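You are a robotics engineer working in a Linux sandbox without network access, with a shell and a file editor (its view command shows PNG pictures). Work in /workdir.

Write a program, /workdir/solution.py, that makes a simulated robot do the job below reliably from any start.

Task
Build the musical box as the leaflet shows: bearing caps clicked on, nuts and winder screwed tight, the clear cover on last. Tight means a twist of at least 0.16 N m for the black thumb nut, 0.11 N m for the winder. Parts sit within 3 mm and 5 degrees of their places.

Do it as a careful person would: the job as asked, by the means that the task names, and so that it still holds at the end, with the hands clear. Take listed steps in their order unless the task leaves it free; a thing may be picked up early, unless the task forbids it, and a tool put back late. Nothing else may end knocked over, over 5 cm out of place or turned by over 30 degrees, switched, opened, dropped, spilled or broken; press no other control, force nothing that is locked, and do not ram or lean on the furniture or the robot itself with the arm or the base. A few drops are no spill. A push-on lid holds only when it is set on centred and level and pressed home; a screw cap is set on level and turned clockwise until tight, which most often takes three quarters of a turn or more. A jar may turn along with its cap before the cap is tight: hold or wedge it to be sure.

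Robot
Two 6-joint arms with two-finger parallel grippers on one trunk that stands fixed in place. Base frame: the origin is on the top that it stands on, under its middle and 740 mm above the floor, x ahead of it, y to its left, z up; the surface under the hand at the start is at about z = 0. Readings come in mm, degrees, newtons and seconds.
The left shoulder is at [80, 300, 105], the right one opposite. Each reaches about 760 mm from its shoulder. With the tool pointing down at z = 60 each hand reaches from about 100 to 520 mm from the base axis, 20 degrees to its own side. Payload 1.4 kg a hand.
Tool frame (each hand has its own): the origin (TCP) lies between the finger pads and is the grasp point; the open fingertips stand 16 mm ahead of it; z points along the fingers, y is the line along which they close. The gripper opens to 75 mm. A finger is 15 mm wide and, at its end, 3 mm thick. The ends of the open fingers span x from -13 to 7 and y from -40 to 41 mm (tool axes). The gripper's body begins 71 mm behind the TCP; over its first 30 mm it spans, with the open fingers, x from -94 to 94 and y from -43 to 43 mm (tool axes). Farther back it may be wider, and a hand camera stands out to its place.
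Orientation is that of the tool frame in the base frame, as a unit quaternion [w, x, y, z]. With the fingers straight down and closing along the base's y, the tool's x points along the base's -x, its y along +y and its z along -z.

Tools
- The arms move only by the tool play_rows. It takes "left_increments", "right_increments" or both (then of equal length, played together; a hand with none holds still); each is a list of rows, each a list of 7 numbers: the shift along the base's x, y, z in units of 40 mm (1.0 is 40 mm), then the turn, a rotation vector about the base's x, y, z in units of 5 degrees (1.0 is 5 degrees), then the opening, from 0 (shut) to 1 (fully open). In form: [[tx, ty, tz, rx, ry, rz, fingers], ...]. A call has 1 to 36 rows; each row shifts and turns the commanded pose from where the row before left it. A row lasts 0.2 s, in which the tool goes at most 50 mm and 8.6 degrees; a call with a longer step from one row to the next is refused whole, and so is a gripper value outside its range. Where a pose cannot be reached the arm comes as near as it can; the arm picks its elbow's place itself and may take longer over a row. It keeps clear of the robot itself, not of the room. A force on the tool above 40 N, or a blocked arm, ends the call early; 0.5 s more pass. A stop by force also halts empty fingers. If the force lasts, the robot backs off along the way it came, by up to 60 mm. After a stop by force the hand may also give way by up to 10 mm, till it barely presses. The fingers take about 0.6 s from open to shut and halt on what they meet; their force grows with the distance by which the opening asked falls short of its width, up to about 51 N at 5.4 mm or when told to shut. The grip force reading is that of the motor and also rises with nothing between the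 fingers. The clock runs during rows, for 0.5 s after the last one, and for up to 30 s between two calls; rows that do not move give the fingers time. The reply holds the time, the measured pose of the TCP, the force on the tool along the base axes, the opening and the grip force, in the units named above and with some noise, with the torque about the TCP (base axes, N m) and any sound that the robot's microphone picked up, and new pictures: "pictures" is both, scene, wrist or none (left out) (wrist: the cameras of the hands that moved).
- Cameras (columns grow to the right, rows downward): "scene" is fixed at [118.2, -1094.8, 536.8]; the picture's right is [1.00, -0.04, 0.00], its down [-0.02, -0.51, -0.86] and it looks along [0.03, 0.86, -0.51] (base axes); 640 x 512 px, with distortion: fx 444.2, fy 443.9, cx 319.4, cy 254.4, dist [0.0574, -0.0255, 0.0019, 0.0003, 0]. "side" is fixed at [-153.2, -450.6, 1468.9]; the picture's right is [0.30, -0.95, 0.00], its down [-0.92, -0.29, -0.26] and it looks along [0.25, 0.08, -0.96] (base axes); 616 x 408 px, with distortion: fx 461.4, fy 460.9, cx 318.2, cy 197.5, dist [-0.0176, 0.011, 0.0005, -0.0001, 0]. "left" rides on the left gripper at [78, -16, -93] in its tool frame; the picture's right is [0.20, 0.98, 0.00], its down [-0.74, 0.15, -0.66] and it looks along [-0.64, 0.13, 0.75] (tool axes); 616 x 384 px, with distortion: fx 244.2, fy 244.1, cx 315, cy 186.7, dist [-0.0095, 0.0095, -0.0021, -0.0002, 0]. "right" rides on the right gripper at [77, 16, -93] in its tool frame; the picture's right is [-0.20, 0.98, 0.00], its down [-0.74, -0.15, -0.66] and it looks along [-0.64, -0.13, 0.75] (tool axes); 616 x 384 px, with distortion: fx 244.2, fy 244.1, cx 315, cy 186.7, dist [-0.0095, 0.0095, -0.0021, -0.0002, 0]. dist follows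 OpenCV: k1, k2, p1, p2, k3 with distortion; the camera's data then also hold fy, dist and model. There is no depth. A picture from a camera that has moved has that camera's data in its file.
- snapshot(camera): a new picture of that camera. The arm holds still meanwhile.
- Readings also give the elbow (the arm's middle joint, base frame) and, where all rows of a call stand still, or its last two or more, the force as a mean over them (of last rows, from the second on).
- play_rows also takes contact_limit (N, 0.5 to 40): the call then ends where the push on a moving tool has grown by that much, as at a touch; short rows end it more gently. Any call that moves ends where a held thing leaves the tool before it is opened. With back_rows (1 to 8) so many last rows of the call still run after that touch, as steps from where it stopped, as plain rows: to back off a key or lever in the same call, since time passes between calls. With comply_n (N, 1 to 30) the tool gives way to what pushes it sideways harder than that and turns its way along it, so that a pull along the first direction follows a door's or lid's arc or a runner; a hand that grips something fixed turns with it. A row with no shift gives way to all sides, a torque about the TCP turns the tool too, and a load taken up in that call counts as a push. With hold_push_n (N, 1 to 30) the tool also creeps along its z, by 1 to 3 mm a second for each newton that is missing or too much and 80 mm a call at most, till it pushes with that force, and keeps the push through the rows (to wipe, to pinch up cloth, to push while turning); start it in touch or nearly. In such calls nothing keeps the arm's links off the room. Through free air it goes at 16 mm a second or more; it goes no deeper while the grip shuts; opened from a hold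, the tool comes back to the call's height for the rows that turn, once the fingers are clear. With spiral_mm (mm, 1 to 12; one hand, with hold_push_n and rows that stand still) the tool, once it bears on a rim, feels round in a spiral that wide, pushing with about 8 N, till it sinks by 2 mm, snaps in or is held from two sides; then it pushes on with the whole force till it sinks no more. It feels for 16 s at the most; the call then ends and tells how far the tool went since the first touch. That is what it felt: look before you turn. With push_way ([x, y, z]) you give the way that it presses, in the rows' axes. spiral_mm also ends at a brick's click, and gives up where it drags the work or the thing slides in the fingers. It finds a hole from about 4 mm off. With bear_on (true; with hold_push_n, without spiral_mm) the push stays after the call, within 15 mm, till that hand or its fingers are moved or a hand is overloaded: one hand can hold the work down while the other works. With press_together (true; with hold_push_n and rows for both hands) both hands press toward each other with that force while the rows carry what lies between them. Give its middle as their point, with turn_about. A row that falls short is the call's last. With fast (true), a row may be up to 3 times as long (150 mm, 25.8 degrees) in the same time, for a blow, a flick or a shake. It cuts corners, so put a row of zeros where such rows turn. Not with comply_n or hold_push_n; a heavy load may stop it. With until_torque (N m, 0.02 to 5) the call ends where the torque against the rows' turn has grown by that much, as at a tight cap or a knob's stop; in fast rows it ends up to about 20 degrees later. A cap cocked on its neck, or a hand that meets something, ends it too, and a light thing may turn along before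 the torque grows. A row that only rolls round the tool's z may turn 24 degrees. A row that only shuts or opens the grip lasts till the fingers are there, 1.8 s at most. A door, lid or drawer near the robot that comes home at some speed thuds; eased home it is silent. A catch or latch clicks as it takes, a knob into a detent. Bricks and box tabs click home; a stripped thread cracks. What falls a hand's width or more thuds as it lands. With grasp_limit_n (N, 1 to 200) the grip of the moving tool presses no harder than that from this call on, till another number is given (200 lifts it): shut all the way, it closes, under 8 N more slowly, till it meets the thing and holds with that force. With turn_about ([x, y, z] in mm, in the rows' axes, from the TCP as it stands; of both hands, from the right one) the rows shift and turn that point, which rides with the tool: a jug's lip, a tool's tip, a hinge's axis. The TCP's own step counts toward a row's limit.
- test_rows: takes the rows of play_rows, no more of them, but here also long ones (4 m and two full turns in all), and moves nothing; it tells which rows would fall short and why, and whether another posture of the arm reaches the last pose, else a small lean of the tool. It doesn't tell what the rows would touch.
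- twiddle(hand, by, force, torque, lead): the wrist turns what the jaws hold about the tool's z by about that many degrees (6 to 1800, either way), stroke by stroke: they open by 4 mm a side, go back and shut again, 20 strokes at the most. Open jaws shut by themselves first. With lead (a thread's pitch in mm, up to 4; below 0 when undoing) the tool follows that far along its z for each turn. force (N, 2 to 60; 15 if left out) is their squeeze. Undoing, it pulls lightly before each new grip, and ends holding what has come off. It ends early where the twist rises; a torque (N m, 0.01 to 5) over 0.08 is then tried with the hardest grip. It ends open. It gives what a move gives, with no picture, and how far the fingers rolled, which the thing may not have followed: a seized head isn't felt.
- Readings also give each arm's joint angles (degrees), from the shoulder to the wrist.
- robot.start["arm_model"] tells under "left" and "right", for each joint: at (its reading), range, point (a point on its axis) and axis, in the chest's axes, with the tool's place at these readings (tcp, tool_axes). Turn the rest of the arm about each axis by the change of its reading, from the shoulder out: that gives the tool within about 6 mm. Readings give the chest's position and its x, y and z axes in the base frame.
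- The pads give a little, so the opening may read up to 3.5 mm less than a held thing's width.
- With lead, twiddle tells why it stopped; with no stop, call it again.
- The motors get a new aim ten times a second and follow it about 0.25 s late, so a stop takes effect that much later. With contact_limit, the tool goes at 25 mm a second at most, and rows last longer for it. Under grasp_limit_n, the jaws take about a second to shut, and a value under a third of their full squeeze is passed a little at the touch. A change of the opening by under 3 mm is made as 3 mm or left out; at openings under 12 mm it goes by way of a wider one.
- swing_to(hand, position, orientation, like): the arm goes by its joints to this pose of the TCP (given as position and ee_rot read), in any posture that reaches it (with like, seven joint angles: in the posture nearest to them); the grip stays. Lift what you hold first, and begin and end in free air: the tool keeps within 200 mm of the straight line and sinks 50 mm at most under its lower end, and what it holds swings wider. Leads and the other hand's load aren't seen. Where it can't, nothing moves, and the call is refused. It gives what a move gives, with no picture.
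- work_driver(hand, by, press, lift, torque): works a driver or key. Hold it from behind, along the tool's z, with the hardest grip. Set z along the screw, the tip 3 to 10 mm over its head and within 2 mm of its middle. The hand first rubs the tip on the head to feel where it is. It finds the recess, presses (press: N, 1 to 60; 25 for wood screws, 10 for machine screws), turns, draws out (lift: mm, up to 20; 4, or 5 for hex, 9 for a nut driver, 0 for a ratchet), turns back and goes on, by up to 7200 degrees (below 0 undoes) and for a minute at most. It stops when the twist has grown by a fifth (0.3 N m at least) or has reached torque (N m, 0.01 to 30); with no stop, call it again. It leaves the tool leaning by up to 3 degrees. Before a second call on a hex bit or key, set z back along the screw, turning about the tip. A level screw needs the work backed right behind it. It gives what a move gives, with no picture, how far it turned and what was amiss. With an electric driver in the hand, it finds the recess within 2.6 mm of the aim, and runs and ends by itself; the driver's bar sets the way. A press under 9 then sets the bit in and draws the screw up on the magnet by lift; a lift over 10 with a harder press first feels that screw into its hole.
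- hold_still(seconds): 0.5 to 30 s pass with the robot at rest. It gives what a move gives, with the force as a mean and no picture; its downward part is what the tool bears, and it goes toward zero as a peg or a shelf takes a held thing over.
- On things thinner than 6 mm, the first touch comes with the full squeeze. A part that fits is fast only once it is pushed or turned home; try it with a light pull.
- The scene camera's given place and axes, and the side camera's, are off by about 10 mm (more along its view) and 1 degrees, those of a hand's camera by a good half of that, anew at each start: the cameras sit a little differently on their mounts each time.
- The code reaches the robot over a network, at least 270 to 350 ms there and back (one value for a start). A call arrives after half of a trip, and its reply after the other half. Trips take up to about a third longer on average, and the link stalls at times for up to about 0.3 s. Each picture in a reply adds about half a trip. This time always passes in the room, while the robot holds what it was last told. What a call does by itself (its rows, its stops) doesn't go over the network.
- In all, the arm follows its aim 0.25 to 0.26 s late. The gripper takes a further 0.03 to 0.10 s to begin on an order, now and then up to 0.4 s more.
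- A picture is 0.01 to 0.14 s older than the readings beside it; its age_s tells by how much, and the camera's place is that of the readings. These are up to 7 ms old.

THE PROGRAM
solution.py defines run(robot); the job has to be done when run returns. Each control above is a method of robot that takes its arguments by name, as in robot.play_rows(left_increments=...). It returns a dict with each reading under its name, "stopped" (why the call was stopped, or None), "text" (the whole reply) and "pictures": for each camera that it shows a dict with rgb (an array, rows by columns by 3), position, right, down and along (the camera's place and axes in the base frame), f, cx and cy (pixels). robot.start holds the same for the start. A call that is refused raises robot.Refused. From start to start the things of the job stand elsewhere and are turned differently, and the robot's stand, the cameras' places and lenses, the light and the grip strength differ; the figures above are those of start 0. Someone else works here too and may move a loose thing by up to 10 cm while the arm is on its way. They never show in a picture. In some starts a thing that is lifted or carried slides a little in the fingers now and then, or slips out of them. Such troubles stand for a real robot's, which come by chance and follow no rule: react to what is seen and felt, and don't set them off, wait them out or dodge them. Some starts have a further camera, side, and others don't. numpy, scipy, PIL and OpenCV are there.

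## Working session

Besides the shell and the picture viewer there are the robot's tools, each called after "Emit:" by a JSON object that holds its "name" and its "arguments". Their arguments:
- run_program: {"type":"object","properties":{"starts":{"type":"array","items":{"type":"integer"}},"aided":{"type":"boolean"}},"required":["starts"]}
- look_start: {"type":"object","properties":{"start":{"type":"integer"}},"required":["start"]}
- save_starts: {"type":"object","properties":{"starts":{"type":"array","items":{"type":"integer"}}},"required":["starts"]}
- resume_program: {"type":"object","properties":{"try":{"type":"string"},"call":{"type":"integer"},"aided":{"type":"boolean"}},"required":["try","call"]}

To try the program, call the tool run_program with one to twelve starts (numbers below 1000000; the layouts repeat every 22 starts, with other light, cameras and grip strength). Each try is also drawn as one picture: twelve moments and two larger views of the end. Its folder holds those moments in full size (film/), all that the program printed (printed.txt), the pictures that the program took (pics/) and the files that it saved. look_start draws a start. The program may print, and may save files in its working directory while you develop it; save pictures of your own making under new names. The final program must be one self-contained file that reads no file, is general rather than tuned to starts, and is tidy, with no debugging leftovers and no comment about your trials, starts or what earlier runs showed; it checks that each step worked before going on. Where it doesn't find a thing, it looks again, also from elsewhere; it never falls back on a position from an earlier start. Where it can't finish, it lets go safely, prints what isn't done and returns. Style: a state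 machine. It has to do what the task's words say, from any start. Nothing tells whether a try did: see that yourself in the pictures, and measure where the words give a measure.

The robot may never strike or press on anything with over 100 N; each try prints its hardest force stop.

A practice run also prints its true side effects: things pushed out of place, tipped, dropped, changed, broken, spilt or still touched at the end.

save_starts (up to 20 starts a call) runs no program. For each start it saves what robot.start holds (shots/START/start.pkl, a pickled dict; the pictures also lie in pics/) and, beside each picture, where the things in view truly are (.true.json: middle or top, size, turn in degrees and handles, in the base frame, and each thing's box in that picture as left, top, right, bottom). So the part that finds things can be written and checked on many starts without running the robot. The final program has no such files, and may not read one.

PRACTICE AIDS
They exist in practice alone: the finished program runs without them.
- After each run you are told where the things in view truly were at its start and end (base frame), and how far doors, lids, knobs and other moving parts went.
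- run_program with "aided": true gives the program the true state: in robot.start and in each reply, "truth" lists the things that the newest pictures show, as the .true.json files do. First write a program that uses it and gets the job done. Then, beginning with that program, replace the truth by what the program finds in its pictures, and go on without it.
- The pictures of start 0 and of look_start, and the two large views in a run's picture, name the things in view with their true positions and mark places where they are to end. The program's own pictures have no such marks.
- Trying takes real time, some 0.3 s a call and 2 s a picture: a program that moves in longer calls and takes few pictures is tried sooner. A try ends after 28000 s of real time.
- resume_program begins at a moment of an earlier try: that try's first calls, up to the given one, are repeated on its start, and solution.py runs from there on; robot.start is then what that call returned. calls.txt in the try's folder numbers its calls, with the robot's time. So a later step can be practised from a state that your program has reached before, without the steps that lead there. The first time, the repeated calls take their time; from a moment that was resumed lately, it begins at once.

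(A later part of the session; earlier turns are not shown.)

```bash
cd /workdir && ls && wc -l src/* && cat src/a_geom.py src/b_shape.py
```

```text
__pycache__
ba2.py
ba_base.py
cal.py
cal2.py
cal3.py
dbg.py
dev.py
devhook.py
devsol.py
dump.py
dv.py
exp1.py
exp2.py
exp3.py
exp4.py
exp5.py
fing.py
fing2.py
fing3.py
fm.py
hz.py
m2.py
mk.sh
mock.py
mont.py
old
parts.py
pics
runs
rv.py
shots
solution.py
src
start0
sv.py
t1.py
t10.py
t11.py
t12.py
t13.py
t14.py
t15.py
t16.py
t17.py
t18.py
t19.py
t2.py
t20.py
t21.py
t3.py
t4.py
t5.py
t6.py
t7.py
t8b.py
t9.py
tplan.py
truth.py
v
  141 src/a_geom.py
   89 src/b_shape.py
  146 src/c_models.py
   17 src/cam.py
  233 src/d_vision.py
  193 src/e_belief.py
   34 src/edge.py
   33 src/exp0.py
   92 src/f_arm.py
  207 src/g_plan.py
  211 src/h_find.py
   93 src/i_skills.py
   59 src/kin.py
   72 src/shape.py
 1620 total
import math

import cv2
import numpy as np
from scipy.spatial import ConvexHull
from scipy.spatial.transform import Rotation

# ---------------------------------------------------------------- geometry (mm, degrees)

X, Y, Z = np.eye(3)
DOWN = np.diag([-1.0, 1.0, -1.0])


def spin(vector):
    return Rotation.from_rotvec(np.asarray(vector, float), degrees=True).as_matrix()


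def spin_of(R):
    return Rotation.from_matrix(R).as_rotvec(degrees=True)


def about(axis, angle):
    c, s = math.cos(math.radians(angle)), math.sin(math.radians(angle))
    i, j = (axis + 1) % 3, (axis + 2) % 3
    R = np.eye(3)
    R[i, i], R[i, j], R[j, i], R[j, j] = c, -s, s, c
    return R


def pose(R=None, p=(0, 0, 0)):
    T = np.eye(4)
    T[:3, 3] = p
    if R is not None:
        T[:3, :3] = R
    return T


def shift(x=0.0, y=0.0, z=0.0):
    return pose(None, (x, y, z))


def flat(x, y, z, yaw):
    return pose(about(2, yaw), (x, y, z))


def turn(axis, angle):
    return pose(about(axis, angle))


def inv(T):
    return pose(T[:3, :3].T, -T[:3, :3].T @ T[:3, 3])


def apply(T, points):
    return np.asarray(points, float) @ T[:3, :3].T + T[:3, 3]


def lowest(T, points):
    points = apply(T, points)
    return points[np.argmin(points[:, 2])]


def twist(six):
    return pose(spin(six[3:]), six[:3])


def twist_of(T):
    return np.r_[T[:3, 3], spin_of(T[:3, :3])]


def adjoint(T):
    """Carries a small twist from the frame T into the frame that T is given in."""
    A = np.zeros((6, 6))
    A[:3, :3] = A[3:, 3:] = T[:3, :3]
    A[:3, 3:] = np.cross(T[:3, 3], T[:3, :3].T).T * math.pi / 180
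    return A


def bearing(v):
    return math.degrees(math.atan2(v[1], v[0]))


def wrap(angle):
    return (angle + 180) % 360 - 180


def angle_between(a, b):
    return math.degrees(math.atan2(np.linalg.norm(np.cross(a, b)), np.dot(a, b)))


def facing(yaw, pitch=0.0):
    """Tool axes: camera behind when looking along yaw, fingers leaning forward by pitch."""
    return about(2, yaw) @ about(1, -pitch) @ DOWN


# ---------------------------------------------------------------- kinematics

JOINT_RANGE = np.array([[-148, 173], [-88, 118], [2, 175], [-88, 88], [2, 178], [-118, 118]], float)
COLUMN = np.array([60.0, -300.0, 105.0])
SHOULDER, UPPER_ARM, FOREARM, WRIST, HAND = 20.0, 264.0, (-60.0, 0.0, 245.0), 74.0, (-44.0, 0.0, -166.0)


def mirrored(T, side):
    """The left arm (side -1) is the mirror image of the right one (side 1)."""
    m = np.array([1.0, side, 1.0, 1.0])
    return T * np.outer(m, m)


def links(q, side):
    """The frames behind the six joints, and the tool's."""
    steps = [pose(about(2, q[0]), COLUMN), pose(about(1, q[1]), (SHOULDER, 0, 0)), pose(about(1, q[2]), (0, 0, UPPER_ARM)),
             pose(about(1, q[3] - 180), FOREARM), pose(about(0, 90 - q[4]), (0, 0, -WRIST)), pose(about(2, -q[5])),
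             pose(DOWN, HAND)]
    frames, T = [], np.eye(4)
    for step in steps:
        T = T @ step
        frames.append(mirrored(T, side))
    return frames


def joints_for(T, side):
    """The joint angles that put the tool at T (one pose or an array of them); NaN where it is out of reach."""
    T = mirrored(T, side)
    x, y, z = np.moveaxis(T[..., :3, :] @ (HAND[0], 0, HAND[2], 1) - COLUMN, -1, 0)
    q0 = np.arctan2(y, x)
    cos, sin = np.cos(q0)[..., None], np.sin(q0)[..., None]
    out, across = cos * T[..., 0, :] + sin * T[..., 1, :], cos * T[..., 1, :] - sin * T[..., 0, :]
    swing, roll = np.arcsin(np.clip(across[..., 2], -1, 1)), np.arctan2(across[..., 0], across[..., 1])
    pitch = np.arctan2(out[..., 2], -T[..., 2, 2])
    r, h = np.hypot(x, y) - SHOULDER - WRIST * np.sin(pitch), z + WRIST * np.cos(pitch)
    forearm = math.hypot(FOREARM[0], FOREARM[2])
    c = (r * r + h * h - UPPER_ARM ** 2 - forearm ** 2) / (2 * UPPER_ARM * forearm)
    bend = np.where(np.abs(c) < 1, np.arccos(np.clip(c, -1, 1)), np.nan)
    q1 = math.pi / 2 - np.arctan2(h, r) - np.arctan2(forearm * np.sin(bend), UPPER_ARM + forearm * c)
    q2 = bend + math.atan2(-FOREARM[0], FOREARM[2])
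    return wrap(np.degrees(np.stack([q0, q1, q2, math.pi - q1 - q2 - pitch, math.pi / 2 - swing, roll], -1)))


def leeway(q):
    """Degrees that the joints have left to their nearest limit."""
    return np.nan_to_num(np.minimum(q - JOINT_RANGE[:, 0], JOINT_RANGE[:, 1] - q).min(-1), nan=-99.0)


# ---------------------------------------------------------------- solid models

def box(x0, x1, y0, y1, z0, z1):
    return np.array([[x, y, z] for x in (x0, x1) for y in (y0, y1) for z in (z0, z1)], float)


def slab(half_x, half_y, z0, z1):
    return box(-half_x, half_x, -half_y, half_y, z0, z1)


def lathe(profile, x=0.0, y=0.0):
    """Corners of a convex body turned about z; profile holds (radius, z) pairs."""
    a = np.arange(24) * math.pi / 12
    return np.vstack([np.c_[x + 1.004 * r * np.cos(a), y + 1.004 * r * np.sin(a), 0 * a + z] for r, z in profile])


def rod(radius, z0, z1, x=0.0, y=0.0):
    return lathe([(radius, z0), (radius, z1)], x, y)


def prism(outline, y0, y1):
    """Corners of an outline in the x-z plane, drawn out along y."""
    return np.array([[x, y, z] for x, z in outline for y in (y0, y1)], float)


class Shape:
    """A union of convex solids, each with a colour, and points strewn along its edges.

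    holes are (x, y, z, radius) of round openings in faces that look up; glass is one more solid, which doesn't show."""

    def __init__(self, solids, holes=(), step=1.5, glass=None):
        self.solids = [np.asarray(corners, float) for _, corners in solids]
        self.colours = [colour for colour, _ in solids]
        planes, self.first, edges = [], [], []
        for k, v in enumerate(self.solids + ([] if glass is None else [glass])):
            hull = ConvexHull(v)
            eq = hull.equations
            self.first.append(len(planes))
            planes += list(eq[np.unique(np.round(eq, 4) + 0.0, axis=0, return_index=True)[1]])
            for i, (corners, neighbours) in enumerate(zip(hull.simplices, hull.neighbors)):
                for c, j in enumerate(neighbours):
                    cos = eq[i, :3] @ eq[j, :3]
                    if j > i and cos < 0.99999 and v is not glass:
                        edges.append((v[corners[c - 1]], v[corners[c - 2]], eq[i, :3], eq[j, :3], cos < 0.93, k))
        for k, (x, y, z, radius) in enumerate(holes):
            v = lathe([(radius, z)], x, y)[::2]
            edges += [(v[i - 1], v[i], Z, Z, True, len(solids) + k) for i in range(len(v))]
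        rows = []
        for a, b, n1, n2, crease, k in edges:
            length = np.linalg.norm(b - a)
            count = max(1, round(length / max(step, length / 30)))
            weight = min(1.0, length / count / step)
            rows += [np.r_[a + (b - a) * (i + 0.5) / count, (b - a) / length, n1, n2, crease, weight, k] for i in range(count)]
        rows = np.array(rows)
        self.points, self.tangents, self.normals = rows[:, 0:3], rows[:, 3:6], (rows[:, 6:9], rows[:, 9:12])
        self.crease, self.weights, self.owner = rows[:, 12] > 0, rows[:, 13], rows[:, 14].astype(int)
        self.colours = np.array(self.colours + [""] * len(holes))
        self.planes = np.array(planes, np.float32)
        self.corners = np.vstack(self.solids)
        self.centre = (self.corners.min(0) + self.corners.max(0)) / 2
        self.radius = float(np.linalg.norm(self.corners - self.centre, axis=1).max())
        probes = np.vstack([self.corners, self.points])
        self.probes = probes[np.unique(np.round(probes / 2.5), axis=0, return_index=True)[1]]

    def distances(self, points):
        """A lower bound of each point's distance from each solid, negative inside it."""
        return np.maximum.reduceat(np.float32(points) @ self.planes[:, :3].T + self.planes[:, 3], self.first, axis=1)

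    def distance(self, points):
        return self.distances(points).min(1)

    def hides(self, points, eye, slack):
        """Which of the points the shape, shrunk by slack, hides from the eye."""
        at_point = np.float32(points) @ self.planes[:, :3].T + (self.planes[:, 3] + np.float32(slack))
        change = at_point - (self.planes[:, :3] @ np.float32(eye) + self.planes[:, 3] + np.float32(slack))
        change[np.abs(change) < 1e-6] = 1e-6
        t = at_point / change
        enter = np.maximum.reduceat(np.where(change > 0, t, 0), self.first, axis=1)
        leave = np.minimum.reduceat(np.where(change > 0, 1, t), self.first, axis=1)
        return (np.maximum(enter, 0) < np.minimum(leave, 1))[:, :len(self.solids)].any(1)

    def edges_from(self, eye):
        """The edge points that face the eye, and which of them lie on a solid's outline."""
        front = [((eye - self.points) * n).sum(1) > 0 for n in self.normals]
        outline = front[0] != front[1]
        index = np.nonzero(outline | (front[0] & self.crease))[0]
        return index, outline[index]
```

```bash
cd /workdir && cat src/c_models.py
```

```text
# ---------------------------------------------------------------- the gripper

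FINGER = {"a": (7.2, -0.5, 13.6), "b": (7.3, 2.5, 14.7), "c": (-4.4, 0.1, 14.9), "d": (-17.2, 0.1, 0.8), "e": (-47.6, 2.2, -32.8),
          "f": (6.7, 3.3, -55.0), "g": (7.3, 7.15, -12.4), "h": (7.1, 22.85, -49.8)}
FINGER_END = np.array([FINGER[k] for k in "abcdg"] + [(-4.4, 2.4, 14.9), (-17.2, 2.6, 0.8), (7.1, 0.6, -12.4), (-28, 0.9, -11.5),
                                                      (5.5, 0, 16.7), (5.5, 2.5, 16.7), (-3, 0, 16.7), (-3, 2.4, 16.7)])
FINGER_ROOT = np.array([FINGER[k] for k in "efgh"] + [(7.1, 0.6, -12.4), (-28, 0.9, -11.5), (-28, 3, -11.5), (-50, 14, -50),
                                                      (8, 25, -62), (8, 3, -62), (-70, 3, -62), (-70, 18, -62)])
FINGER_SHAPES = {s: Shape([("", FINGER_END * (1, s, 1)), ("", FINGER_ROOT * (1, s, 1))], step=5) for s in (1, -1)}
PALM = Shape([("", np.vstack([box(-94, -60, -45, 45, -100, -47), box(-60, 17, -62, 62, -100, -61)]))], step=8)
CAMERA = Shape([("", prism([(17, -75), (17, -125), (76, -125), (107, -96), (93, -79)], -40, 40))], step=8)
PAD = np.array([1.0, 0.0, 10.0])


def fingertips(gap):
    return np.vstack([FINGER_END * (1, s, 1) + (0, s * gap / 2, 0) for s in (1, -1)])


def gripper_blockers(gap):
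    """The parts of the gripper that hide things from its camera, placed in the tool's frame."""
    return [(FINGER_SHAPES[s], shift(y=s * gap / 2)) for s in (1, -1)] + [(PALM, np.eye(4))]


class FingerLines:
    """The fingers' outlines as their camera sees them when they are wide open."""

    def __init__(self, gap):
        rows = []
        for s in (1, -1):
            for line in ("ab", "ac", "cd", "de", "bg", "gh"):
                a, b = (np.array(FINGER[k]) * (1, s, 1) + (0, s * gap / 2, 0) for k in line)
                length = np.linalg.norm(b - a)
                outward = (1, 0, 1) if line == "ab" else (0, s if line[0] in "bg" else -s, 0)
                count = max(3, int(length / 1.2))
                rows += [np.r_[a + (b - a) * (i + 0.8) / (count + 0.6), (b - a) / length, outward] for i in range(count)]
        rows = np.array(rows)
        self.points, self.tangents, self.normals = rows[:, :3], rows[:, 3:6], (rows[:, 6:], rows[:, 6:])
        self.weights, self.owner, self.colours = np.ones(len(rows)), np.zeros(len(rows), int), np.array([""])
        self.centre, self.radius = np.zeros(3), -10.0

    def edges_from(self, eye):
        return np.arange(len(self.points)), np.ones(len(self.points), bool)


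# ---------------------------------------------------------------- the kit

def pin(radius, z0, z1, place, point):
    return "", lathe([(radius, z0), (radius, z1 - 1.5 * point), (radius - point, z1)], *place)


def axle(radius, x0, x1):
    return rod(radius, x0, x1)[:, [2, 0, 1]]


PLATE_TOP, BLOCK_TOP, STUD_TOP, ARBOR_TOP, POST_TOP, SLOT = 33.9, 52.3, 73.0, 65.1, 64.0, 55.3
STUDS, POSTS = [(-36.25, 27.12), (-36.25, -37.27)], [(22.2, 61.93), (22.2, -68.09)]
ARBOR, BRAKE_PIN, WHEEL_PIN = (-24.25, 90.5), (-22.16, -92.75), (21.26, -92.8)

BASE = Shape([("walnut", slab(75, 130, 2.4, 21.6)),
              ("brass", np.vstack([slab(61.5, 117, 21.6, 29.5), slab(58.5, 114, 21.6, PLATE_TOP)])),
              ("", box(-48.4, -22.3, -55.2, 45.1, PLATE_TOP, BLOCK_TOP)),
              *[pin(2.5, BLOCK_TOP, STUD_TOP, stud, 1.2) for stud in STUDS], pin(3, PLATE_TOP, ARBOR_TOP, ARBOR, 1.2),
              ("", rod(5.1, PLATE_TOP, 35.9, *BRAKE_PIN)), pin(1.5, 35.9, 63.4, BRAKE_PIN, 0.8), pin(1.5, PLATE_TOP, 55.2, WHEEL_PIN, 0.8),
              *[("", box(x - 8.6, x + 8.6, y - 4, y + 4, PLATE_TOP, SLOT)) for x, y in POSTS],
              *[("", prism([(x + s * u, z) for u, z in ((3.5, SLOT), (8.6, SLOT), (8.6, POST_TOP), (6.85, POST_TOP), (3.5, 60.4))], y - 4, y + 4))
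                for x, y in POSTS for s in (1, -1)]])
CYLINDER = Shape([("brass", axle(13.9, -53.9, 49.4)), ("black", axle(17.1, 52.6, 58.7)), ("", axle(4.2, -60, -53.9)),
                  ("steel", axle(2.55, -69.8, -60)), ("steel", axle(2.55, 49.4, 69.8))])
CAP = Shape([("steel", slab(13.5, 5, 12.1, 17.7)), ("steel", box(9.4, 13.5, -5, 5, 0, 12.1)), ("steel", box(-13.5, -9.4, -5, 5, 0, 12.1)),
             ("steel", rod(2.85, 17.7, 21.2))], step=1)
COMB = Shape([("steel", box(-26.8, -3.4, -50, 50, 0, 6)), ("steel", box(-3.4, 27.5, -49.4, 49.4, 4.4, 5.9))],
             [(-15, y, 6, 3.0) for y in (32.1, -32.1)])
BAR = Shape([("copper", slab(8.7, 46, 0, 4))], [(0, y, 4, 3.15) for y in (32.1, -32.1)])
NUT = Shape([("black", rod(6, 0, 4.2)), ("black", rod(11.7, 4.2, 12.8))], [(0, 0, 12.8, 2.6)], step=1)
BARREL = Shape([("", rod(20.7, 0, 3)), ("blue", rod(18.25, 3, 20.7))], [(0, 0, 20.7, 3.35)])
WING = [(0, 15), (7.8, 15), (15.3, 18.9), (15.8, 25.1), (13, 28.8), (9, 28.7), (0, 25.9)]
WINDER = Shape([("steel", rod(5.8, 0, 15))] + [("steel", prism([(s * x, z) for x, z in WING], -1.5, 1.5)) for s in (1, -1)], step=1)
BRAKE = Shape([("brass", rod(7.5, 0, 2.7)), ("brass", rod(4.5, 2.7, 24)), ("red", slab(15.8, 1.15, 11.3, 23.8))], [(0, 0, 24, 1.6)], step=1)
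WHEEL = Shape([("white", rod(16.3, 0, 3.2)), ("white", rod(5.8, 3.2, 18))], [(0, 0, 18, 2.0)], step=1)
COVER = Shape([*[("wire", box(61.7 * s, 65.3 * s, -120, 120, z, z + 2)) for s in (1, -1) for z in (0, 77.5)],
               *[("wire", box(-65.3, 65.3, 116.4 * s, 120 * s, z, z + 2)) for s in (1, -1) for z in (0, 77.5)],
               *[("wire", box(62 * s, 65.3 * s, 116.7 * t, 120 * t, 0, 79.5)) for s in (1, -1) for t in (1, -1)],
               ("", rod(7.5, 79.5, 88.6)), ("white", rod(11.3, 88.6, 99))], step=3, glass=slab(65, 120, 0, 79.5))
COMB_REST = Shape([("pine", slab(50.3, 45, 0, 3)), *[("pine", box(-50.3, 50.3, 14 * s, 22 * s, 3, 14)) for s in (1, -1)]], step=3)
CYLINDER_REST = Shape([("pine", slab(50.5, 22.6, 0, 3)),
                       *[("pine", box(35.7 * s, 45 * s, 12.6 * t, 20.5 * t, 3, 12.5)) for s in (1, -1) for t in (1, -1)]], step=3)
LEAFLET = Shape([("steel", prism([(0, 0), (4, 0), (160, 263), (156, 265)], -210, 210))], step=8,
                glass=prism([(0, 0), (193, 0), (156, 265)], -210, 210))


def pinch(yaw, pitch, floor, x=0.0, y=0.0):
    """The tool with its pads over (x, y) and the lowest corner of its fingers at the height floor."""
    R = facing(yaw, pitch)
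    return pose(R, (x - R[0] @ PAD, y - R[1] @ PAD, floor - (FINGER_END @ R[2]).min()))


class Grip:
    """A way to hold a part: the tool in the part's frame; fitting tells if the part may be set in its place like this."""

    def __init__(self, tool, width, cost=0.0, fitting=True):
        self.tool, self.width, self.cost, self.fitting, self.span = tool, width, cost, fitting, width


class Kind:
    """A kind of part. twins are the turns that leave it looking the same, rests the ways in which it lies on the table,
    each with the leans about its x at which it may be let go."""

    def __init__(self, shape, twins, rests, grips):
        self.shape, self.twins, self.rests, self.grips = shape, np.array(twins), rests, grips
        for grip in grips:
            near = apply(inv(grip.tool), shape.probes)
            near = near[(np.abs(near[:, 0]) < 12) & (near[:, 2] < 28)]
            grip.span = max(grip.width, 2 * np.abs(near[:, 1]).max()) if shape is not COVER else grip.width


def upright_grips(width, floor, yaws, pitches, fitting, place=(0, 0)):
    return [Grip(pinch(yaw, pitch, floor, *place), width, abs(pitch) / 15, abs(pitch) <= fitting) for yaw in yaws for pitch in pitches]


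def lying_grips(rest, width, y, pitches, fitting=()):
    """Grips across the part's x while it lies; pitches holds (yaw, pitch) pairs."""
    return [Grip(inv(rest) @ pinch(yaw, pitch, 1.5, 0, y), width, abs(pitch) / 20, (yaw, pitch) in fitting) for yaw, pitch in pitches]


ROUND, HALF = [turn(2, a) for a in range(0, 360, 15)], [turn(2, 0), turn(2, 180)]
STANDING, LEANS = [(np.eye(4), [0])], (0, 10, 20, 30)
CAP_LYING = shift(z=5) @ turn(0, 90) @ shift(z=-10.5)
WINDER_LYING = shift(z=5.8) @ turn(0, 106) @ shift(z=-14.5)
PLAIN = [(yaw, pitch) for yaw in (90, -90) for pitch in (0, 15, 28)]
KINDS = {
    "cylinder": Kind(CYLINDER, [turn(0, a) for a in range(0, 360, 10)], [(shift(z=15.2) @ turn(1, -1.7), [0])],
                     upright_grips(28, -10, (0, 180), (0, 10, 20), 20)),
    "cap": Kind(CAP, HALF, [(np.eye(4), [0, -8, 8, -16, 16]), (CAP_LYING, [0])],
                upright_grips(27, 7, (90,), (0,), 0, (0, 2.5)) + upright_grips(27, 5, (90,), (15, 28), 0)
                + lying_grips(CAP_LYING, 27, 1, PLAIN + [(90, 44), (-90, -28)])),
    "comb": Kind(COMB, [np.eye(4)], STANDING, upright_grips(54.3, 0.3, (90, -90), (0, 8), 8, (0.35, 0))),
    "bar": Kind(BAR, HALF, STANDING, upright_grips(17.4, 0.3, (90,), (0, 8), 8)),
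    "nut": Kind(NUT, ROUND, STANDING, upright_grips(23, 3, (0,), LEANS, 0)),
    "barrel": Kind(BARREL, ROUND, STANDING, upright_grips(36, 7, (0,), LEANS, 10)),
    "winder": Kind(WINDER, HALF, [(WINDER_LYING, [0])], lying_grips(WINDER_LYING, 11.6, 7, PLAIN + [(90, 44)], [(90, 44)])),
    "brake": Kind(BRAKE, HALF, STANDING, upright_grips(9, 9, (0,), LEANS, 10)),
    "wheel": Kind(WHEEL, ROUND, STANDING, upright_grips(11.6, 5.5, (0,), LEANS, 10)),
    "cover": Kind(COVER, HALF, STANDING, upright_grips(22, 85, range(0, 180, 15), LEANS, 30)),
}
```

```bash
cd /workdir && cat src/d_vision.py src/e_belief.py
```

```text
# ---------------------------------------------------------------- pictures

COLOURS = ["table", "black", "steel", "white", "brass", "walnut", "blue", "red", "copper", "pine", "wire"]


def ramp(value, low, high):
    return np.clip((value - low) / (high - low), 0, 1)


def channel_of(colour):
    return 8 + COLOURS.index(colour)


class Picture:
    """One picture of a hand's camera, with its edge and colour maps."""

    def __init__(self, data, arm):
        self.arm, self.joints, self.gap, self.load = arm, arm.joints, arm.gap, arm.load
        self.rgb = np.asarray(data["rgb"])
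        self.height, self.width = self.rgb.shape[:2]
        self.K = np.array([[data["f"], 0, data["cx"]], [0, data.get("fy", data["f"]), data["cy"]], [0, 0, 1]], float)
        self.dist = np.array(data.get("dist", np.zeros(5)), float)
        smooth = cv2.GaussianBlur(np.float32(self.rgb / 255) ** 0.75 * 255, (0, 0), 0.7)
        self.gx = cv2.Scharr(smooth, cv2.CV_32F, 1, 0) / 32
        self.gy = cv2.Scharr(smooth, cv2.CV_32F, 0, 1) / 32
        self.grain = 0.5 + 2.0 * float(np.percentile(np.linalg.norm(self.gx[::4, ::4], axis=2), 30))
        self.pyramid = [np.float16(np.concatenate([self.edge_maps(), self.colour_maps()], -1))]
        self.colour = self.pyramid[0][..., 8:]

    def colour_maps(self):
        """How much each pixel looks like each material; the green table sets the white balance."""
        log = np.log(cv2.GaussianBlur(np.float32(self.rgb), (0, 0), 0.8) + 8)
        red, blue = log[..., 0] - log[..., 1], log[..., 2] - log[..., 1]
        green = (red < -0.09) & (red > -0.4) & (blue < 0) & (blue > -0.3) & (log[..., 1] > 3.7)
        r0, b0, l0 = (float(np.median(v[green])) for v in (red, blue, log[..., 1])) if green.mean() > 0.02 else (-0.2, -0.11, 4.7)
        red, blue, light = red - r0, blue - b0, log[..., 1] - l0
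        thing = np.maximum(ramp(red / -r0, 0.3, 0.65), ramp(np.abs(blue), 0.15, 0.25))
        grey = thing * ramp(-red, -0.38, -0.3) * ramp(blue, -0.12, -0.02) * ramp(-blue, -0.35, -0.25)
        warm = ramp(red, 0.12, 0.22)
        maps = {"table": (1 - thing) * ramp(light, -1.3, -0.9),
                "black": grey * ramp(-light, 0.3, 0.55),
                "steel": grey * ramp(light, -0.75, -0.45),
                "white": grey * ramp(light, 0.2, 0.42),
                "brass": warm * ramp(-blue - 1.2 * (red - 0.2), 0.08, 0.22),
                "walnut": ramp(red, 0.32, 0.45) * ramp(blue + 0.7 * red, -0.05, 0.08),
                "blue": ramp(blue, 0.25, 0.4),
                "red": ramp(red + blue, 0.35, 0.6) * ramp(red, 0.65, 0.85),
                "copper": ramp(red, 0.5, 0.62) * ramp(-blue, 0.15, 0.3),
                "pine": warm * ramp(-blue, 0.03, 0.1) * ramp(blue, -0.6, -0.42) * ramp(-red, -0.58, -0.48)}
        broad = cv2.morphologyEx(cv2.blur(maps["brass"], (3, 3)), cv2.MORPH_OPEN, np.ones((15, 15), np.uint8))
        maps["wire"] = np.maximum(0, maps["brass"] - 1.5 * cv2.dilate(broad, np.ones((7, 7), np.uint8)))
        return np.stack([maps[name] for name in COLOURS], -1)

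    def edge_maps(self):
        """Edges by their direction, in 8 channels."""
        xx, yy, xy = (np.einsum("ijk,ijk->ij", a, b) for a, b in ((self.gx, self.gx), (self.gy, self.gy), (self.gx, self.gy)))
        total = xx + yy + 1e-6
        strength = total / (total + (3 * self.grain) ** 2)
        c, s = (xx - yy) / total, 2 * xy / total
        along = [np.maximum(0, c * math.cos(k * math.pi / 4) + s * math.sin(k * math.pi / 4)) for k in range(8)]
        edges = np.stack([strength * a * a * a for a in along], -1)
        return cv2.GaussianBlur(edges - cv2.blur(edges, (21, 21)), (0, 0), 0.8)

    def read(self, uv, channel, level=0):
        """The edge and colour maps at some pixels, blurred over 2 ** level pixels."""
        while len(self.pyramid) <= level:
            self.pyramid.append(np.float16(cv2.pyrDown(np.float32(self.pyramid[-1]))))
        maps, at = self.pyramid[level], np.rint(uv / 2 ** level).astype(int)
        return np.float32(maps[np.clip(at[..., 1], 0, len(maps) - 1), np.clip(at[..., 0], 0, maps.shape[1] - 1), channel])

    def silhouette(self, shape, T):
        """For each pixel, the number of the solid that shows there, counted from 1; the shape is at T in the camera's frame."""
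        image = np.zeros((self.height, self.width), np.uint8)
        for k in np.argsort([-np.linalg.norm(apply(T, solid.mean(0))) for solid in shape.solids]):
            points = apply(T, np.vstack([shape.solids[k], shape.points[shape.owner == k]]))
            if (points[:, 2] > 5).sum() > 2:
                cv2.fillConvexPoly(image, cv2.convexHull(np.int32(self.pixels(points[points[:, 2] > 5]) * 8)), int(k + 1), shift=3)
        return image

    def pixels(self, points):
        """Where points in the camera's frame show."""
        depth = np.maximum(points[..., 2], 1.0)
        x, y = np.clip(points[..., 0] / depth, -2, 2), np.clip(points[..., 1] / depth, -2, 2)
        k1, k2, p1, p2, k3 = self.dist
        r = x * x + y * y
        gain = 1 + r * (k1 + r * (k2 + r * k3))
        return np.stack([self.K[0, 0] * (x * gain + 2 * p1 * x * y + p2 * (r + 2 * x * x)) + self.K[0, 2],
                         self.K[1, 1] * (y * gain + p1 * (r + 2 * y * y) + 2 * p2 * x * y) + self.K[1, 2]], -1)

    def rays(self, uv):
        flat_rays = cv2.undistortPoints(np.asarray(uv, float).reshape(-1, 1, 2), self.K, self.dist).reshape(-1, 2)
        return np.c_[flat_rays, np.ones(len(flat_rays))]

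    def inside(self, uv, border=4):
        return (uv.min(-1) > border) & (uv[..., 0] < self.width - 1 - border) & (uv[..., 1] < self.height - 1 - border)

    def edges_near(self, uv, normals, reach):
        """Places (pixels along the normals) and strengths of the edges near some points."""
        t = np.arange(-reach - 2, reach + 2.01)
        at = np.float32(uv[:, None] + t[None, :, None] * normals[:, None])
        gx, gy = (cv2.remap(g, at[..., 0], at[..., 1], cv2.INTER_LINEAR) for g in (self.gx, self.gy))
        nx, ny = normals[:, 0, None, None], normals[:, 1, None, None]
        g = np.linalg.norm(gx * nx + gy * ny, axis=2)
        across = np.linalg.norm(gy * nx - gx * ny, axis=2)[:, 1:-1]
        a, b, c = g[:, :-2], g[:, 1:-1], g[:, 2:]
        peak = (b > a) & (b >= c) & (b > self.grain) & (across < 0.7 * b + 0.5 * self.grain)
        place = t[1:-1] + 0.5 * (a - c) / np.minimum(a - 2 * b + c, -1e-6)
        strength = b * b / (b * b + (2.5 * self.grain) ** 2) * np.minimum(b / 8, 1) ** 0.5
        return np.where(peak, place, 0), np.where(peak, strength, 0)


class Outline:
    """The edge points of a shape that a picture shows, with the shape at T in the camera's frame.

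    others are the (shape, pose in the camera's frame) pairs that may stand in the way."""

    def __init__(self, picture, shape, T, others, most=2000):
        index, outer = shape.edges_from(inv(T)[:3, 3])
        whole = shape.weights[index].sum()
        skip = 1 + len(index) // most
        index, outer = index[::skip], outer[::skip]
        P = apply(T, shape.points[index])
        keep = (P[:, 2] > 15) & picture.inside(picture.pixels(P))
        for blocker, place, slack in [(shape, T, 0.2)] + [(s, p, -1.0) for s, p in others]:
            centre = apply(place, blocker.centre)
            along = P @ centre / (P * P).sum(1)
            near = keep & (np.linalg.norm(P * np.clip(along, 0, 1)[:, None] - centre, axis=1) < blocker.radius + 2)
            if near.any():
                back = inv(place)
                keep[near] = ~blocker.hides(apply(back, P[near]), back[:3, 3], slack)
        self.index, self.outer, P = index[keep], outer[keep], P[keep]
        self.points, self.colours = shape.points[self.index], shape.colours[shape.owner[self.index]]
        self.uv = picture.pixels(P)
        self.slope = np.stack([(picture.pixels(P + 0.01 * axis) - self.uv) / 0.01 for axis in T[:3, :3].T], -1)
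        tangent = np.einsum("nij,nj->ni", self.slope, shape.tangents[self.index])
        scale = np.linalg.norm(tangent, axis=1) + 1e-9
        self.normals = tangent[:, ::-1] * (-1, 1) / scale[:, None]
        outward = np.einsum("nij,nj->ni", self.slope, shape.normals[0][self.index] + shape.normals[1][self.index])
        self.normals *= np.where((outward * self.normals).sum(1) < 0, -1, 1)[:, None]
        self.weights = shape.weights[self.index] * np.minimum(1, scale / 1.5) * np.where(self.outer, 1, 0.6)
        self.share = skip * shape.weights[self.index].sum() / max(whole, 1e-9)

    def jacobian(self):
        """Pixels that each point moves along its normal for a twist of the shape."""
        g = np.einsum("ni,nij->nj", self.normals, self.slope)
        return np.c_[g, np.cross(self.points, g) * math.pi / 180]


def search(picture, shape, T, spread, others):
    """The twist within spread (a covariance) at which the shape's edges and colours fit best."""
    random = np.random.default_rng(0)
    best, cloud, stiffness = np.zeros(6), spread, np.linalg.inv(spread + 1e-4 * np.eye(6))
    for _ in range(9):
        seen = Outline(picture, shape, T @ twist(best), others, 400)
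        if len(seen.index) < 8:
            break
        A = seen.jacobian()
        wobble = math.sqrt(np.mean(((A @ cloud) * A).sum(1)))
        if wobble < 0.9:
            break
        level = int(np.clip(math.log2(wobble / 1.6), 0, 4))
        values, vectors = np.linalg.eigh(cloud)
        tries = best + random.standard_normal((500, 6)) * np.sqrt(np.maximum(values, 0)) @ vectors.T
        P = np.einsum("kij,nj->kni", T[:3, :3] @ spin(tries[:, 3:]), seen.points) + apply(T, tries[:, :3])[:, None]
        uv = picture.pixels(P)
        direction = np.rint(np.arctan2(seen.normals[:, 1], seen.normals[:, 0]) / (math.pi / 8)).astype(int) % 8
        channel = np.array([channel_of(c) if c else 0 for c in seen.colours])
        reach = seen.normals * max(2.0, 1.5 * 2 ** level)
        contrast = (picture.read(uv - reach, channel, level) - picture.read(uv + reach, channel, level)) * (seen.outer & (channel > 0))
        score = (picture.read(uv, direction, level) * 1.5 ** level + 0.6 * contrast) @ seen.weights / seen.weights.sum()
        score -= 0.003 * ((tries @ stiffness) * tries).sum(1)
        top = tries[np.argsort(-score)[:30]]
        rank = 1 / np.arange(2, 32)
        best = rank @ top / rank.sum()
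        cloud = 0.8 * np.cov(top.T) + 0.15 * cloud
    return best


class Fit:
    """A shape's pose settled on a picture's edges, beginning at T @ twist(begin).

    spread is the covariance about T that was known before."""

    def __init__(self, picture, shape, T, spread, others, begin=np.zeros(6)):
        stiffness = np.linalg.inv(spread + 1e-4 * np.eye(6))
        self.move, self.support, self.share, self.surprise = np.array(begin, float), 0.0, 0.0, 0.0
        self.information, self.pull = np.zeros((6, 6)), np.zeros(6)
        for reach, blur in ((4, 1.8), (3, 1.1), (2, 0.7)):
            self.T = T @ twist(self.move)
            seen = Outline(picture, shape, self.T, others)
            if len(seen.index) < 8:
                return
            A = np.c_[seen.jacobian(), seen.outer]
            places, strengths = picture.edges_near(seen.uv, seen.normals, reach)
            step = np.zeros(7)
            for _ in range(4):
                vote = strengths * np.exp(-0.5 * ((places - (A @ step)[:, None]) / blur) ** 2)
                votes = vote.sum(1)
                found = votes / (votes + 0.15)
                weighted = A.T * (seen.weights * found / (0.5 + blur * blur))
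                H, g = weighted @ A, weighted @ ((vote * places).sum(1) / (votes + 1e-9))
                H[6, 6] += 1 / 0.25 ** 2
                prior = np.zeros((7, 7))
                prior[:6, :6] = stiffness
                step = np.linalg.solve(H + prior, g - np.r_[stiffness @ self.move, 0])
            self.information = H[:6, :6] - np.outer(H[:6, 6], H[6, :6]) / H[6, 6]
            self.pull = g[:6] - H[:6, 6] * g[6] / H[6, 6] + self.information @ self.move
            self.move = self.move + step[:6]
        self.T, self.share = T @ twist(self.move), seen.share
        self.support = float(seen.weights @ found / seen.weights.sum())
        self.surprise = math.sqrt(self.move @ stiffness @ self.move)


def likeness(picture, shape, T, others):
    """How far the shape at T covers its own colours, how far these end at its outline, and how much table shows round it."""
    own = picture.silhouette(shape, T)
    hidden, away = np.zeros(own.shape, bool), np.linalg.norm(apply(T, shape.centre))
    for blocker, place in others:
        towards = apply(place, blocker.corners)
        if np.linalg.norm(towards, axis=1).min() < away + shape.radius and blocker is not BASE:
            cover = picture.silhouette(blocker, place) > 0
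            hidden |= cover & ((own == 0) | blocker.hides(apply(inv(place) @ T, [shape.centre]), inv(place)[:3, 3], -3.0)[0]
                               | (np.linalg.norm(towards.mean(0)) < away))
    near, far = (cv2.dilate(np.uint8(own > 0), np.ones((size, size), np.uint8)) > 0 for size in (3, 11))
    channels = np.array([0] + [COLOURS.index(c) if c else 0 for c in shape.colours])
    rows, columns = np.nonzero((channels[own] > 0) & ~hidden)
    ring = np.float32(picture.colour[far & ~near & ~hidden])
    if len(rows) < 10 or len(ring) < 10:
        return 0.0, 0.0, 0.0
    inside = np.float32(picture.colour[rows, columns, channels[own[rows, columns]]]).mean()
    return float(inside), 1 - float(ring[:, np.unique(channels[channels > 0])].max(1).mean()), float(ring[:, 0].mean())


# ---------------------------------------------------------------- what is believed: a Kalman filter over the arms' errors and the things' poses

def variance(*sigmas):
    return np.diag(np.square(np.array(sigmas, float)))


class Body:
    """A thing with its pose: in the base frame, or in the tool's frame while an arm holds it.

    slot and scale are where the filter keeps the pose's error, and how much larger than its model the thing looks."""

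    def __init__(self, name, shape, slot, scale):
        self.name, self.shape, self.slot, self.scale = name, shape, slot, scale
        self.T, self.holder, self.seat = None, None, None


class Belief:
    """Each arm has errors of its joints' zeros, a sag, errors of its camera's mount and of its own stand,
    and a rest that holds near one posture only."""

    JOINTS, MOUNT, LOCAL, STAND = slice(0, 9), slice(9, 15), slice(15, 21), slice(21, 27)
    ARM_SPREAD = variance(0.8, 1.0, 1.2, 2.5, 2.0, 3.0, 0.5, 0.5, 0.5, 7, 5, 7, 0.4, 0.4, 0.4,
                          0.6, 0.6, 0.6, 0.2, 0.2, 0.2, 9, 5, 5, 0.7, 0.8, 0.1)

    def __init__(self):
        self.x, self.P = np.zeros(0), np.zeros((0, 0))
        self.bodies, self.base = [], None

    def allot(self, spread):
        slot = slice(len(self.x), len(self.x) + len(spread))
        self.x, self.P = np.pad(self.x, (0, len(spread))), np.pad(self.P, (0, len(spread)))
        self.P[slot, slot] = spread
        return slot

    def add(self, name, shape):
        self.bodies.append(Body(name, shape, self.allot(np.zeros((6, 6))), self.allot(variance(0.25 / shape.radius))))
        return self.bodies[-1]

    def put(self, body, T, spread, holder=None):
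        """Forgets what was known of a body. spread is given along the base's axes, or about the pads of the arm that holds it."""
        body.T, body.holder, body.seat = T, holder, None
        turned = adjoint(inv(T) @ shift(*(PAD if holder else T[:3, 3])))
        self.P[body.slot], self.P[:, body.slot] = 0, 0
        self.P[body.slot, body.slot] = turned @ spread @ turned.T

    def part(self, arm, which):
        return slice(arm.slot.start + which.start, arm.slot.start + which.stop)

    @staticmethod
    def joint_errors(q):
        """How each joint's error follows from the zeros and the sag in the posture q."""
        frames = links(q, 1)
        out = about(2, q[0])[:, 0]
        ahead = [(apply(frames[-1], (-30, 0, -100)) - frames[i][:3, 3]) @ out for i in (1, 2, 3)]
        return np.c_[np.eye(6), np.pad(np.diag(ahead) / 400, ((1, 2), (0, 0)))]

    def true_joints(self, arm, q):
        return q + self.joint_errors(q) @ self.x[arm.slot][self.JOINTS]

    def stand(self, arm):
        return arm.foot @ twist(self.x[arm.slot][self.STAND]) @ inv(arm.foot)

    def tool(self, arm, q):
        """Where the tool truly is when the joints read q."""
        return self.stand(arm) @ links(self.true_joints(arm, q), arm.side)[-1] @ twist(self.x[arm.slot][self.LOCAL])

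    def reading_for(self, arm, T):
        """The joint readings at which the tool truly is at T."""
        true = joints_for(inv(self.stand(arm)) @ T @ inv(twist(self.x[arm.slot][self.LOCAL])), arm.side)
        q = true
        for _ in range(2):
            q = q + true - self.true_joints(arm, q)
        return q

    def rough_readings(self, arm, T):
        """The same for an array of poses, to half a degree."""
        return joints_for(inv(self.stand(arm)) @ T, arm.side) - self.x[arm.slot][:6]

    def mount(self, arm):
        return twist(self.x[arm.slot][self.MOUNT]) @ arm.mount

    def camera(self, picture):
        return self.tool(picture.arm, picture.joints) @ self.mount(picture.arm)

    def where(self, body):
        if body.seat is not None:
            return self.base.T @ body.seat
        return body.T if body.holder is None else self.tool(body.holder, body.holder.joints) @ body.T

    def travel(self, arm, q):
        """The arm is now in the posture q: the farther it went, the less of the local error holds."""
        kept = math.exp(-np.abs((q - arm.believed_at) * (1, 1, 1, 0.7, 0.7, 0.4)).max() / 30)
        local = self.part(arm, self.LOCAL)
        self.x[local] *= kept
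        self.P[local] *= kept
        self.P[:, local] *= kept
        self.P[local, local] += (1 - kept * kept) * self.ARM_SPREAD[self.LOCAL, self.LOCAL]
        arm.believed_at = q

    def drift(self, arm, q, T):
        """How the errors of an arm in the posture q move a frame T that is thought to ride with its tool."""
        H = np.zeros((6, len(self.x)))
        frames = links(self.true_joints(arm, q), arm.side)
        axes = np.array([f[:3, a] * s for f, a, s in zip(frames, (2, 1, 1, 1, 0, 2), (arm.side, 1, 1, 1, -arm.side, -arm.side))])
        screws = np.c_[np.cross([f[:3, 3] for f in frames[:6]], axes) * math.pi / 180, axes].T
        H[:, self.part(arm, self.STAND)] = adjoint(inv(T) @ arm.foot)
        H[:, self.part(arm, self.JOINTS)] = adjoint(inv(T) @ self.stand(arm)) @ screws @ self.joint_errors(q)
        H[:, self.part(arm, self.LOCAL)] = adjoint(inv(T) @ self.tool(arm, q))
        return H

    def expect(self, picture, body):
        """A body's pose as the camera should see it, and how that depends on the state."""
        arm = picture.arm
        if body.holder is arm:
            in_tool, H = body.T, np.zeros((6, len(self.x)))
        else:
            T = self.where(body)
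            in_tool, H = inv(self.tool(arm, picture.joints)) @ T, -self.drift(arm, picture.joints, T)
            if body.holder is not None:
                H += self.drift(body.holder, body.holder.joints, T)
        seen = inv(self.mount(arm)) @ in_tool
        ray = inv(seen)[:3, 3] - body.shape.centre
        H[:, self.part(arm, self.MOUNT)] = -adjoint(inv(in_tool))
        H[:, body.slot], H[:3, body.scale.start] = np.eye(6), ray
        return seen @ shift(*ray * self.x[body.scale]), H

    def blockers(self, picture, but=None):
        """All that may hide something in the picture, placed in the camera's frame."""
        arm = picture.arm
        from_tool, from_world = inv(self.mount(arm)), inv(self.camera(picture))
        found = [(shape, from_tool @ T) for shape, T in gripper_blockers(picture.gap)]
        for body in self.bodies:
            if body is not but and body.T is not None:
                found.append((body.shape, from_tool @ body.T if body.holder is arm else from_world @ self.where(body)))
        return found

    def unexplained(self, picture):
        """The pixels that show nothing known."""
        return np.max([picture.silhouette(*blocker) for blocker in self.blockers(picture)], 0) == 0

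    def measure(self, picture, body, pinned=None):
        """Fits a body to a picture near where it is expected; pinned tells to how many mm its line of sight is known."""
        self.travel(picture.arm, picture.joints)
        T, H = self.expect(picture, body)
        spread = H @ self.P @ H.T
        if pinned:
            across = np.linalg.svd([inv(T)[:3, 3] - body.shape.centre])[2][1:] @ adjoint(shift(*-body.shape.centre))[:3]
            spread -= spread @ across.T @ np.linalg.solve(across @ spread @ across.T + pinned ** 2 * np.eye(2), across @ spread)
        others = self.blockers(picture, body)
        fit = Fit(picture, body.shape, T, spread, others, search(picture, body.shape, T, spread, others))
        fit.H = H
        return fit

    def update(self, H, information, pull):
        PH = self.P @ H.T
        gain = PH @ np.linalg.inv(np.eye(len(H)) + information @ H @ PH)
        self.x += gain @ pull
        self.P -= gain @ information @ PH.T
        self.P = (self.P + self.P.T) / 2
        for body in self.bodies:
            if body.T is not None:
                body.T = body.T @ twist(self.x[body.slot])
            self.x[body.slot] = 0

    def learn(self, fit):
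        """Takes a fit in, allowing for the models' own errors."""
        sight = inv(fit.T)[:3, 3]
        rough = variance(0.12, 0.12, 0.12, 0.08, 0.08, 0.08)
        rough[:3, :3] += np.outer(sight, sight) * 0.003 ** 2
        soften = np.linalg.inv(np.eye(6) + fit.information @ rough)
        self.update(fit.H, soften @ fit.information, soften @ fit.pull)

    def feel(self, arm, point, height, sigma=0.35):
        """Takes in that a point of the tool, or of its load if it has one, touches something that high."""
        H = self.drift(arm, arm.joints, shift(*point))[2:3]
        if arm.load is not None:
            H[:, arm.load.slot] = adjoint(inv(shift(*point)) @ self.where(arm.load))[2]
        self.update(H, np.eye(1) / sigma ** 2, np.array([height - point[2]]) / sigma ** 2)

    def see_fingers(self, picture):
        """Finds how the camera sits on its mount from where the open fingers show."""
        lines = FingerLines(picture.gap)
        T, H = inv(self.mount(picture.arm)), np.zeros((6, len(self.x)))
        H[:, self.part(picture.arm, self.MOUNT)] = -np.eye(6)
        spread = H @ self.P @ H.T
        fits = [Fit(picture, lines, T, spread, (), search(picture, lines, T, spread * wider, ())) for wider in (1, 1.5, 2.5)]
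        fit = max(fits, key=lambda f: f.support)
        fit.H = H
        if fit.support > 0.6:
            self.learn(fit)
        return fit.support > 0.6
```

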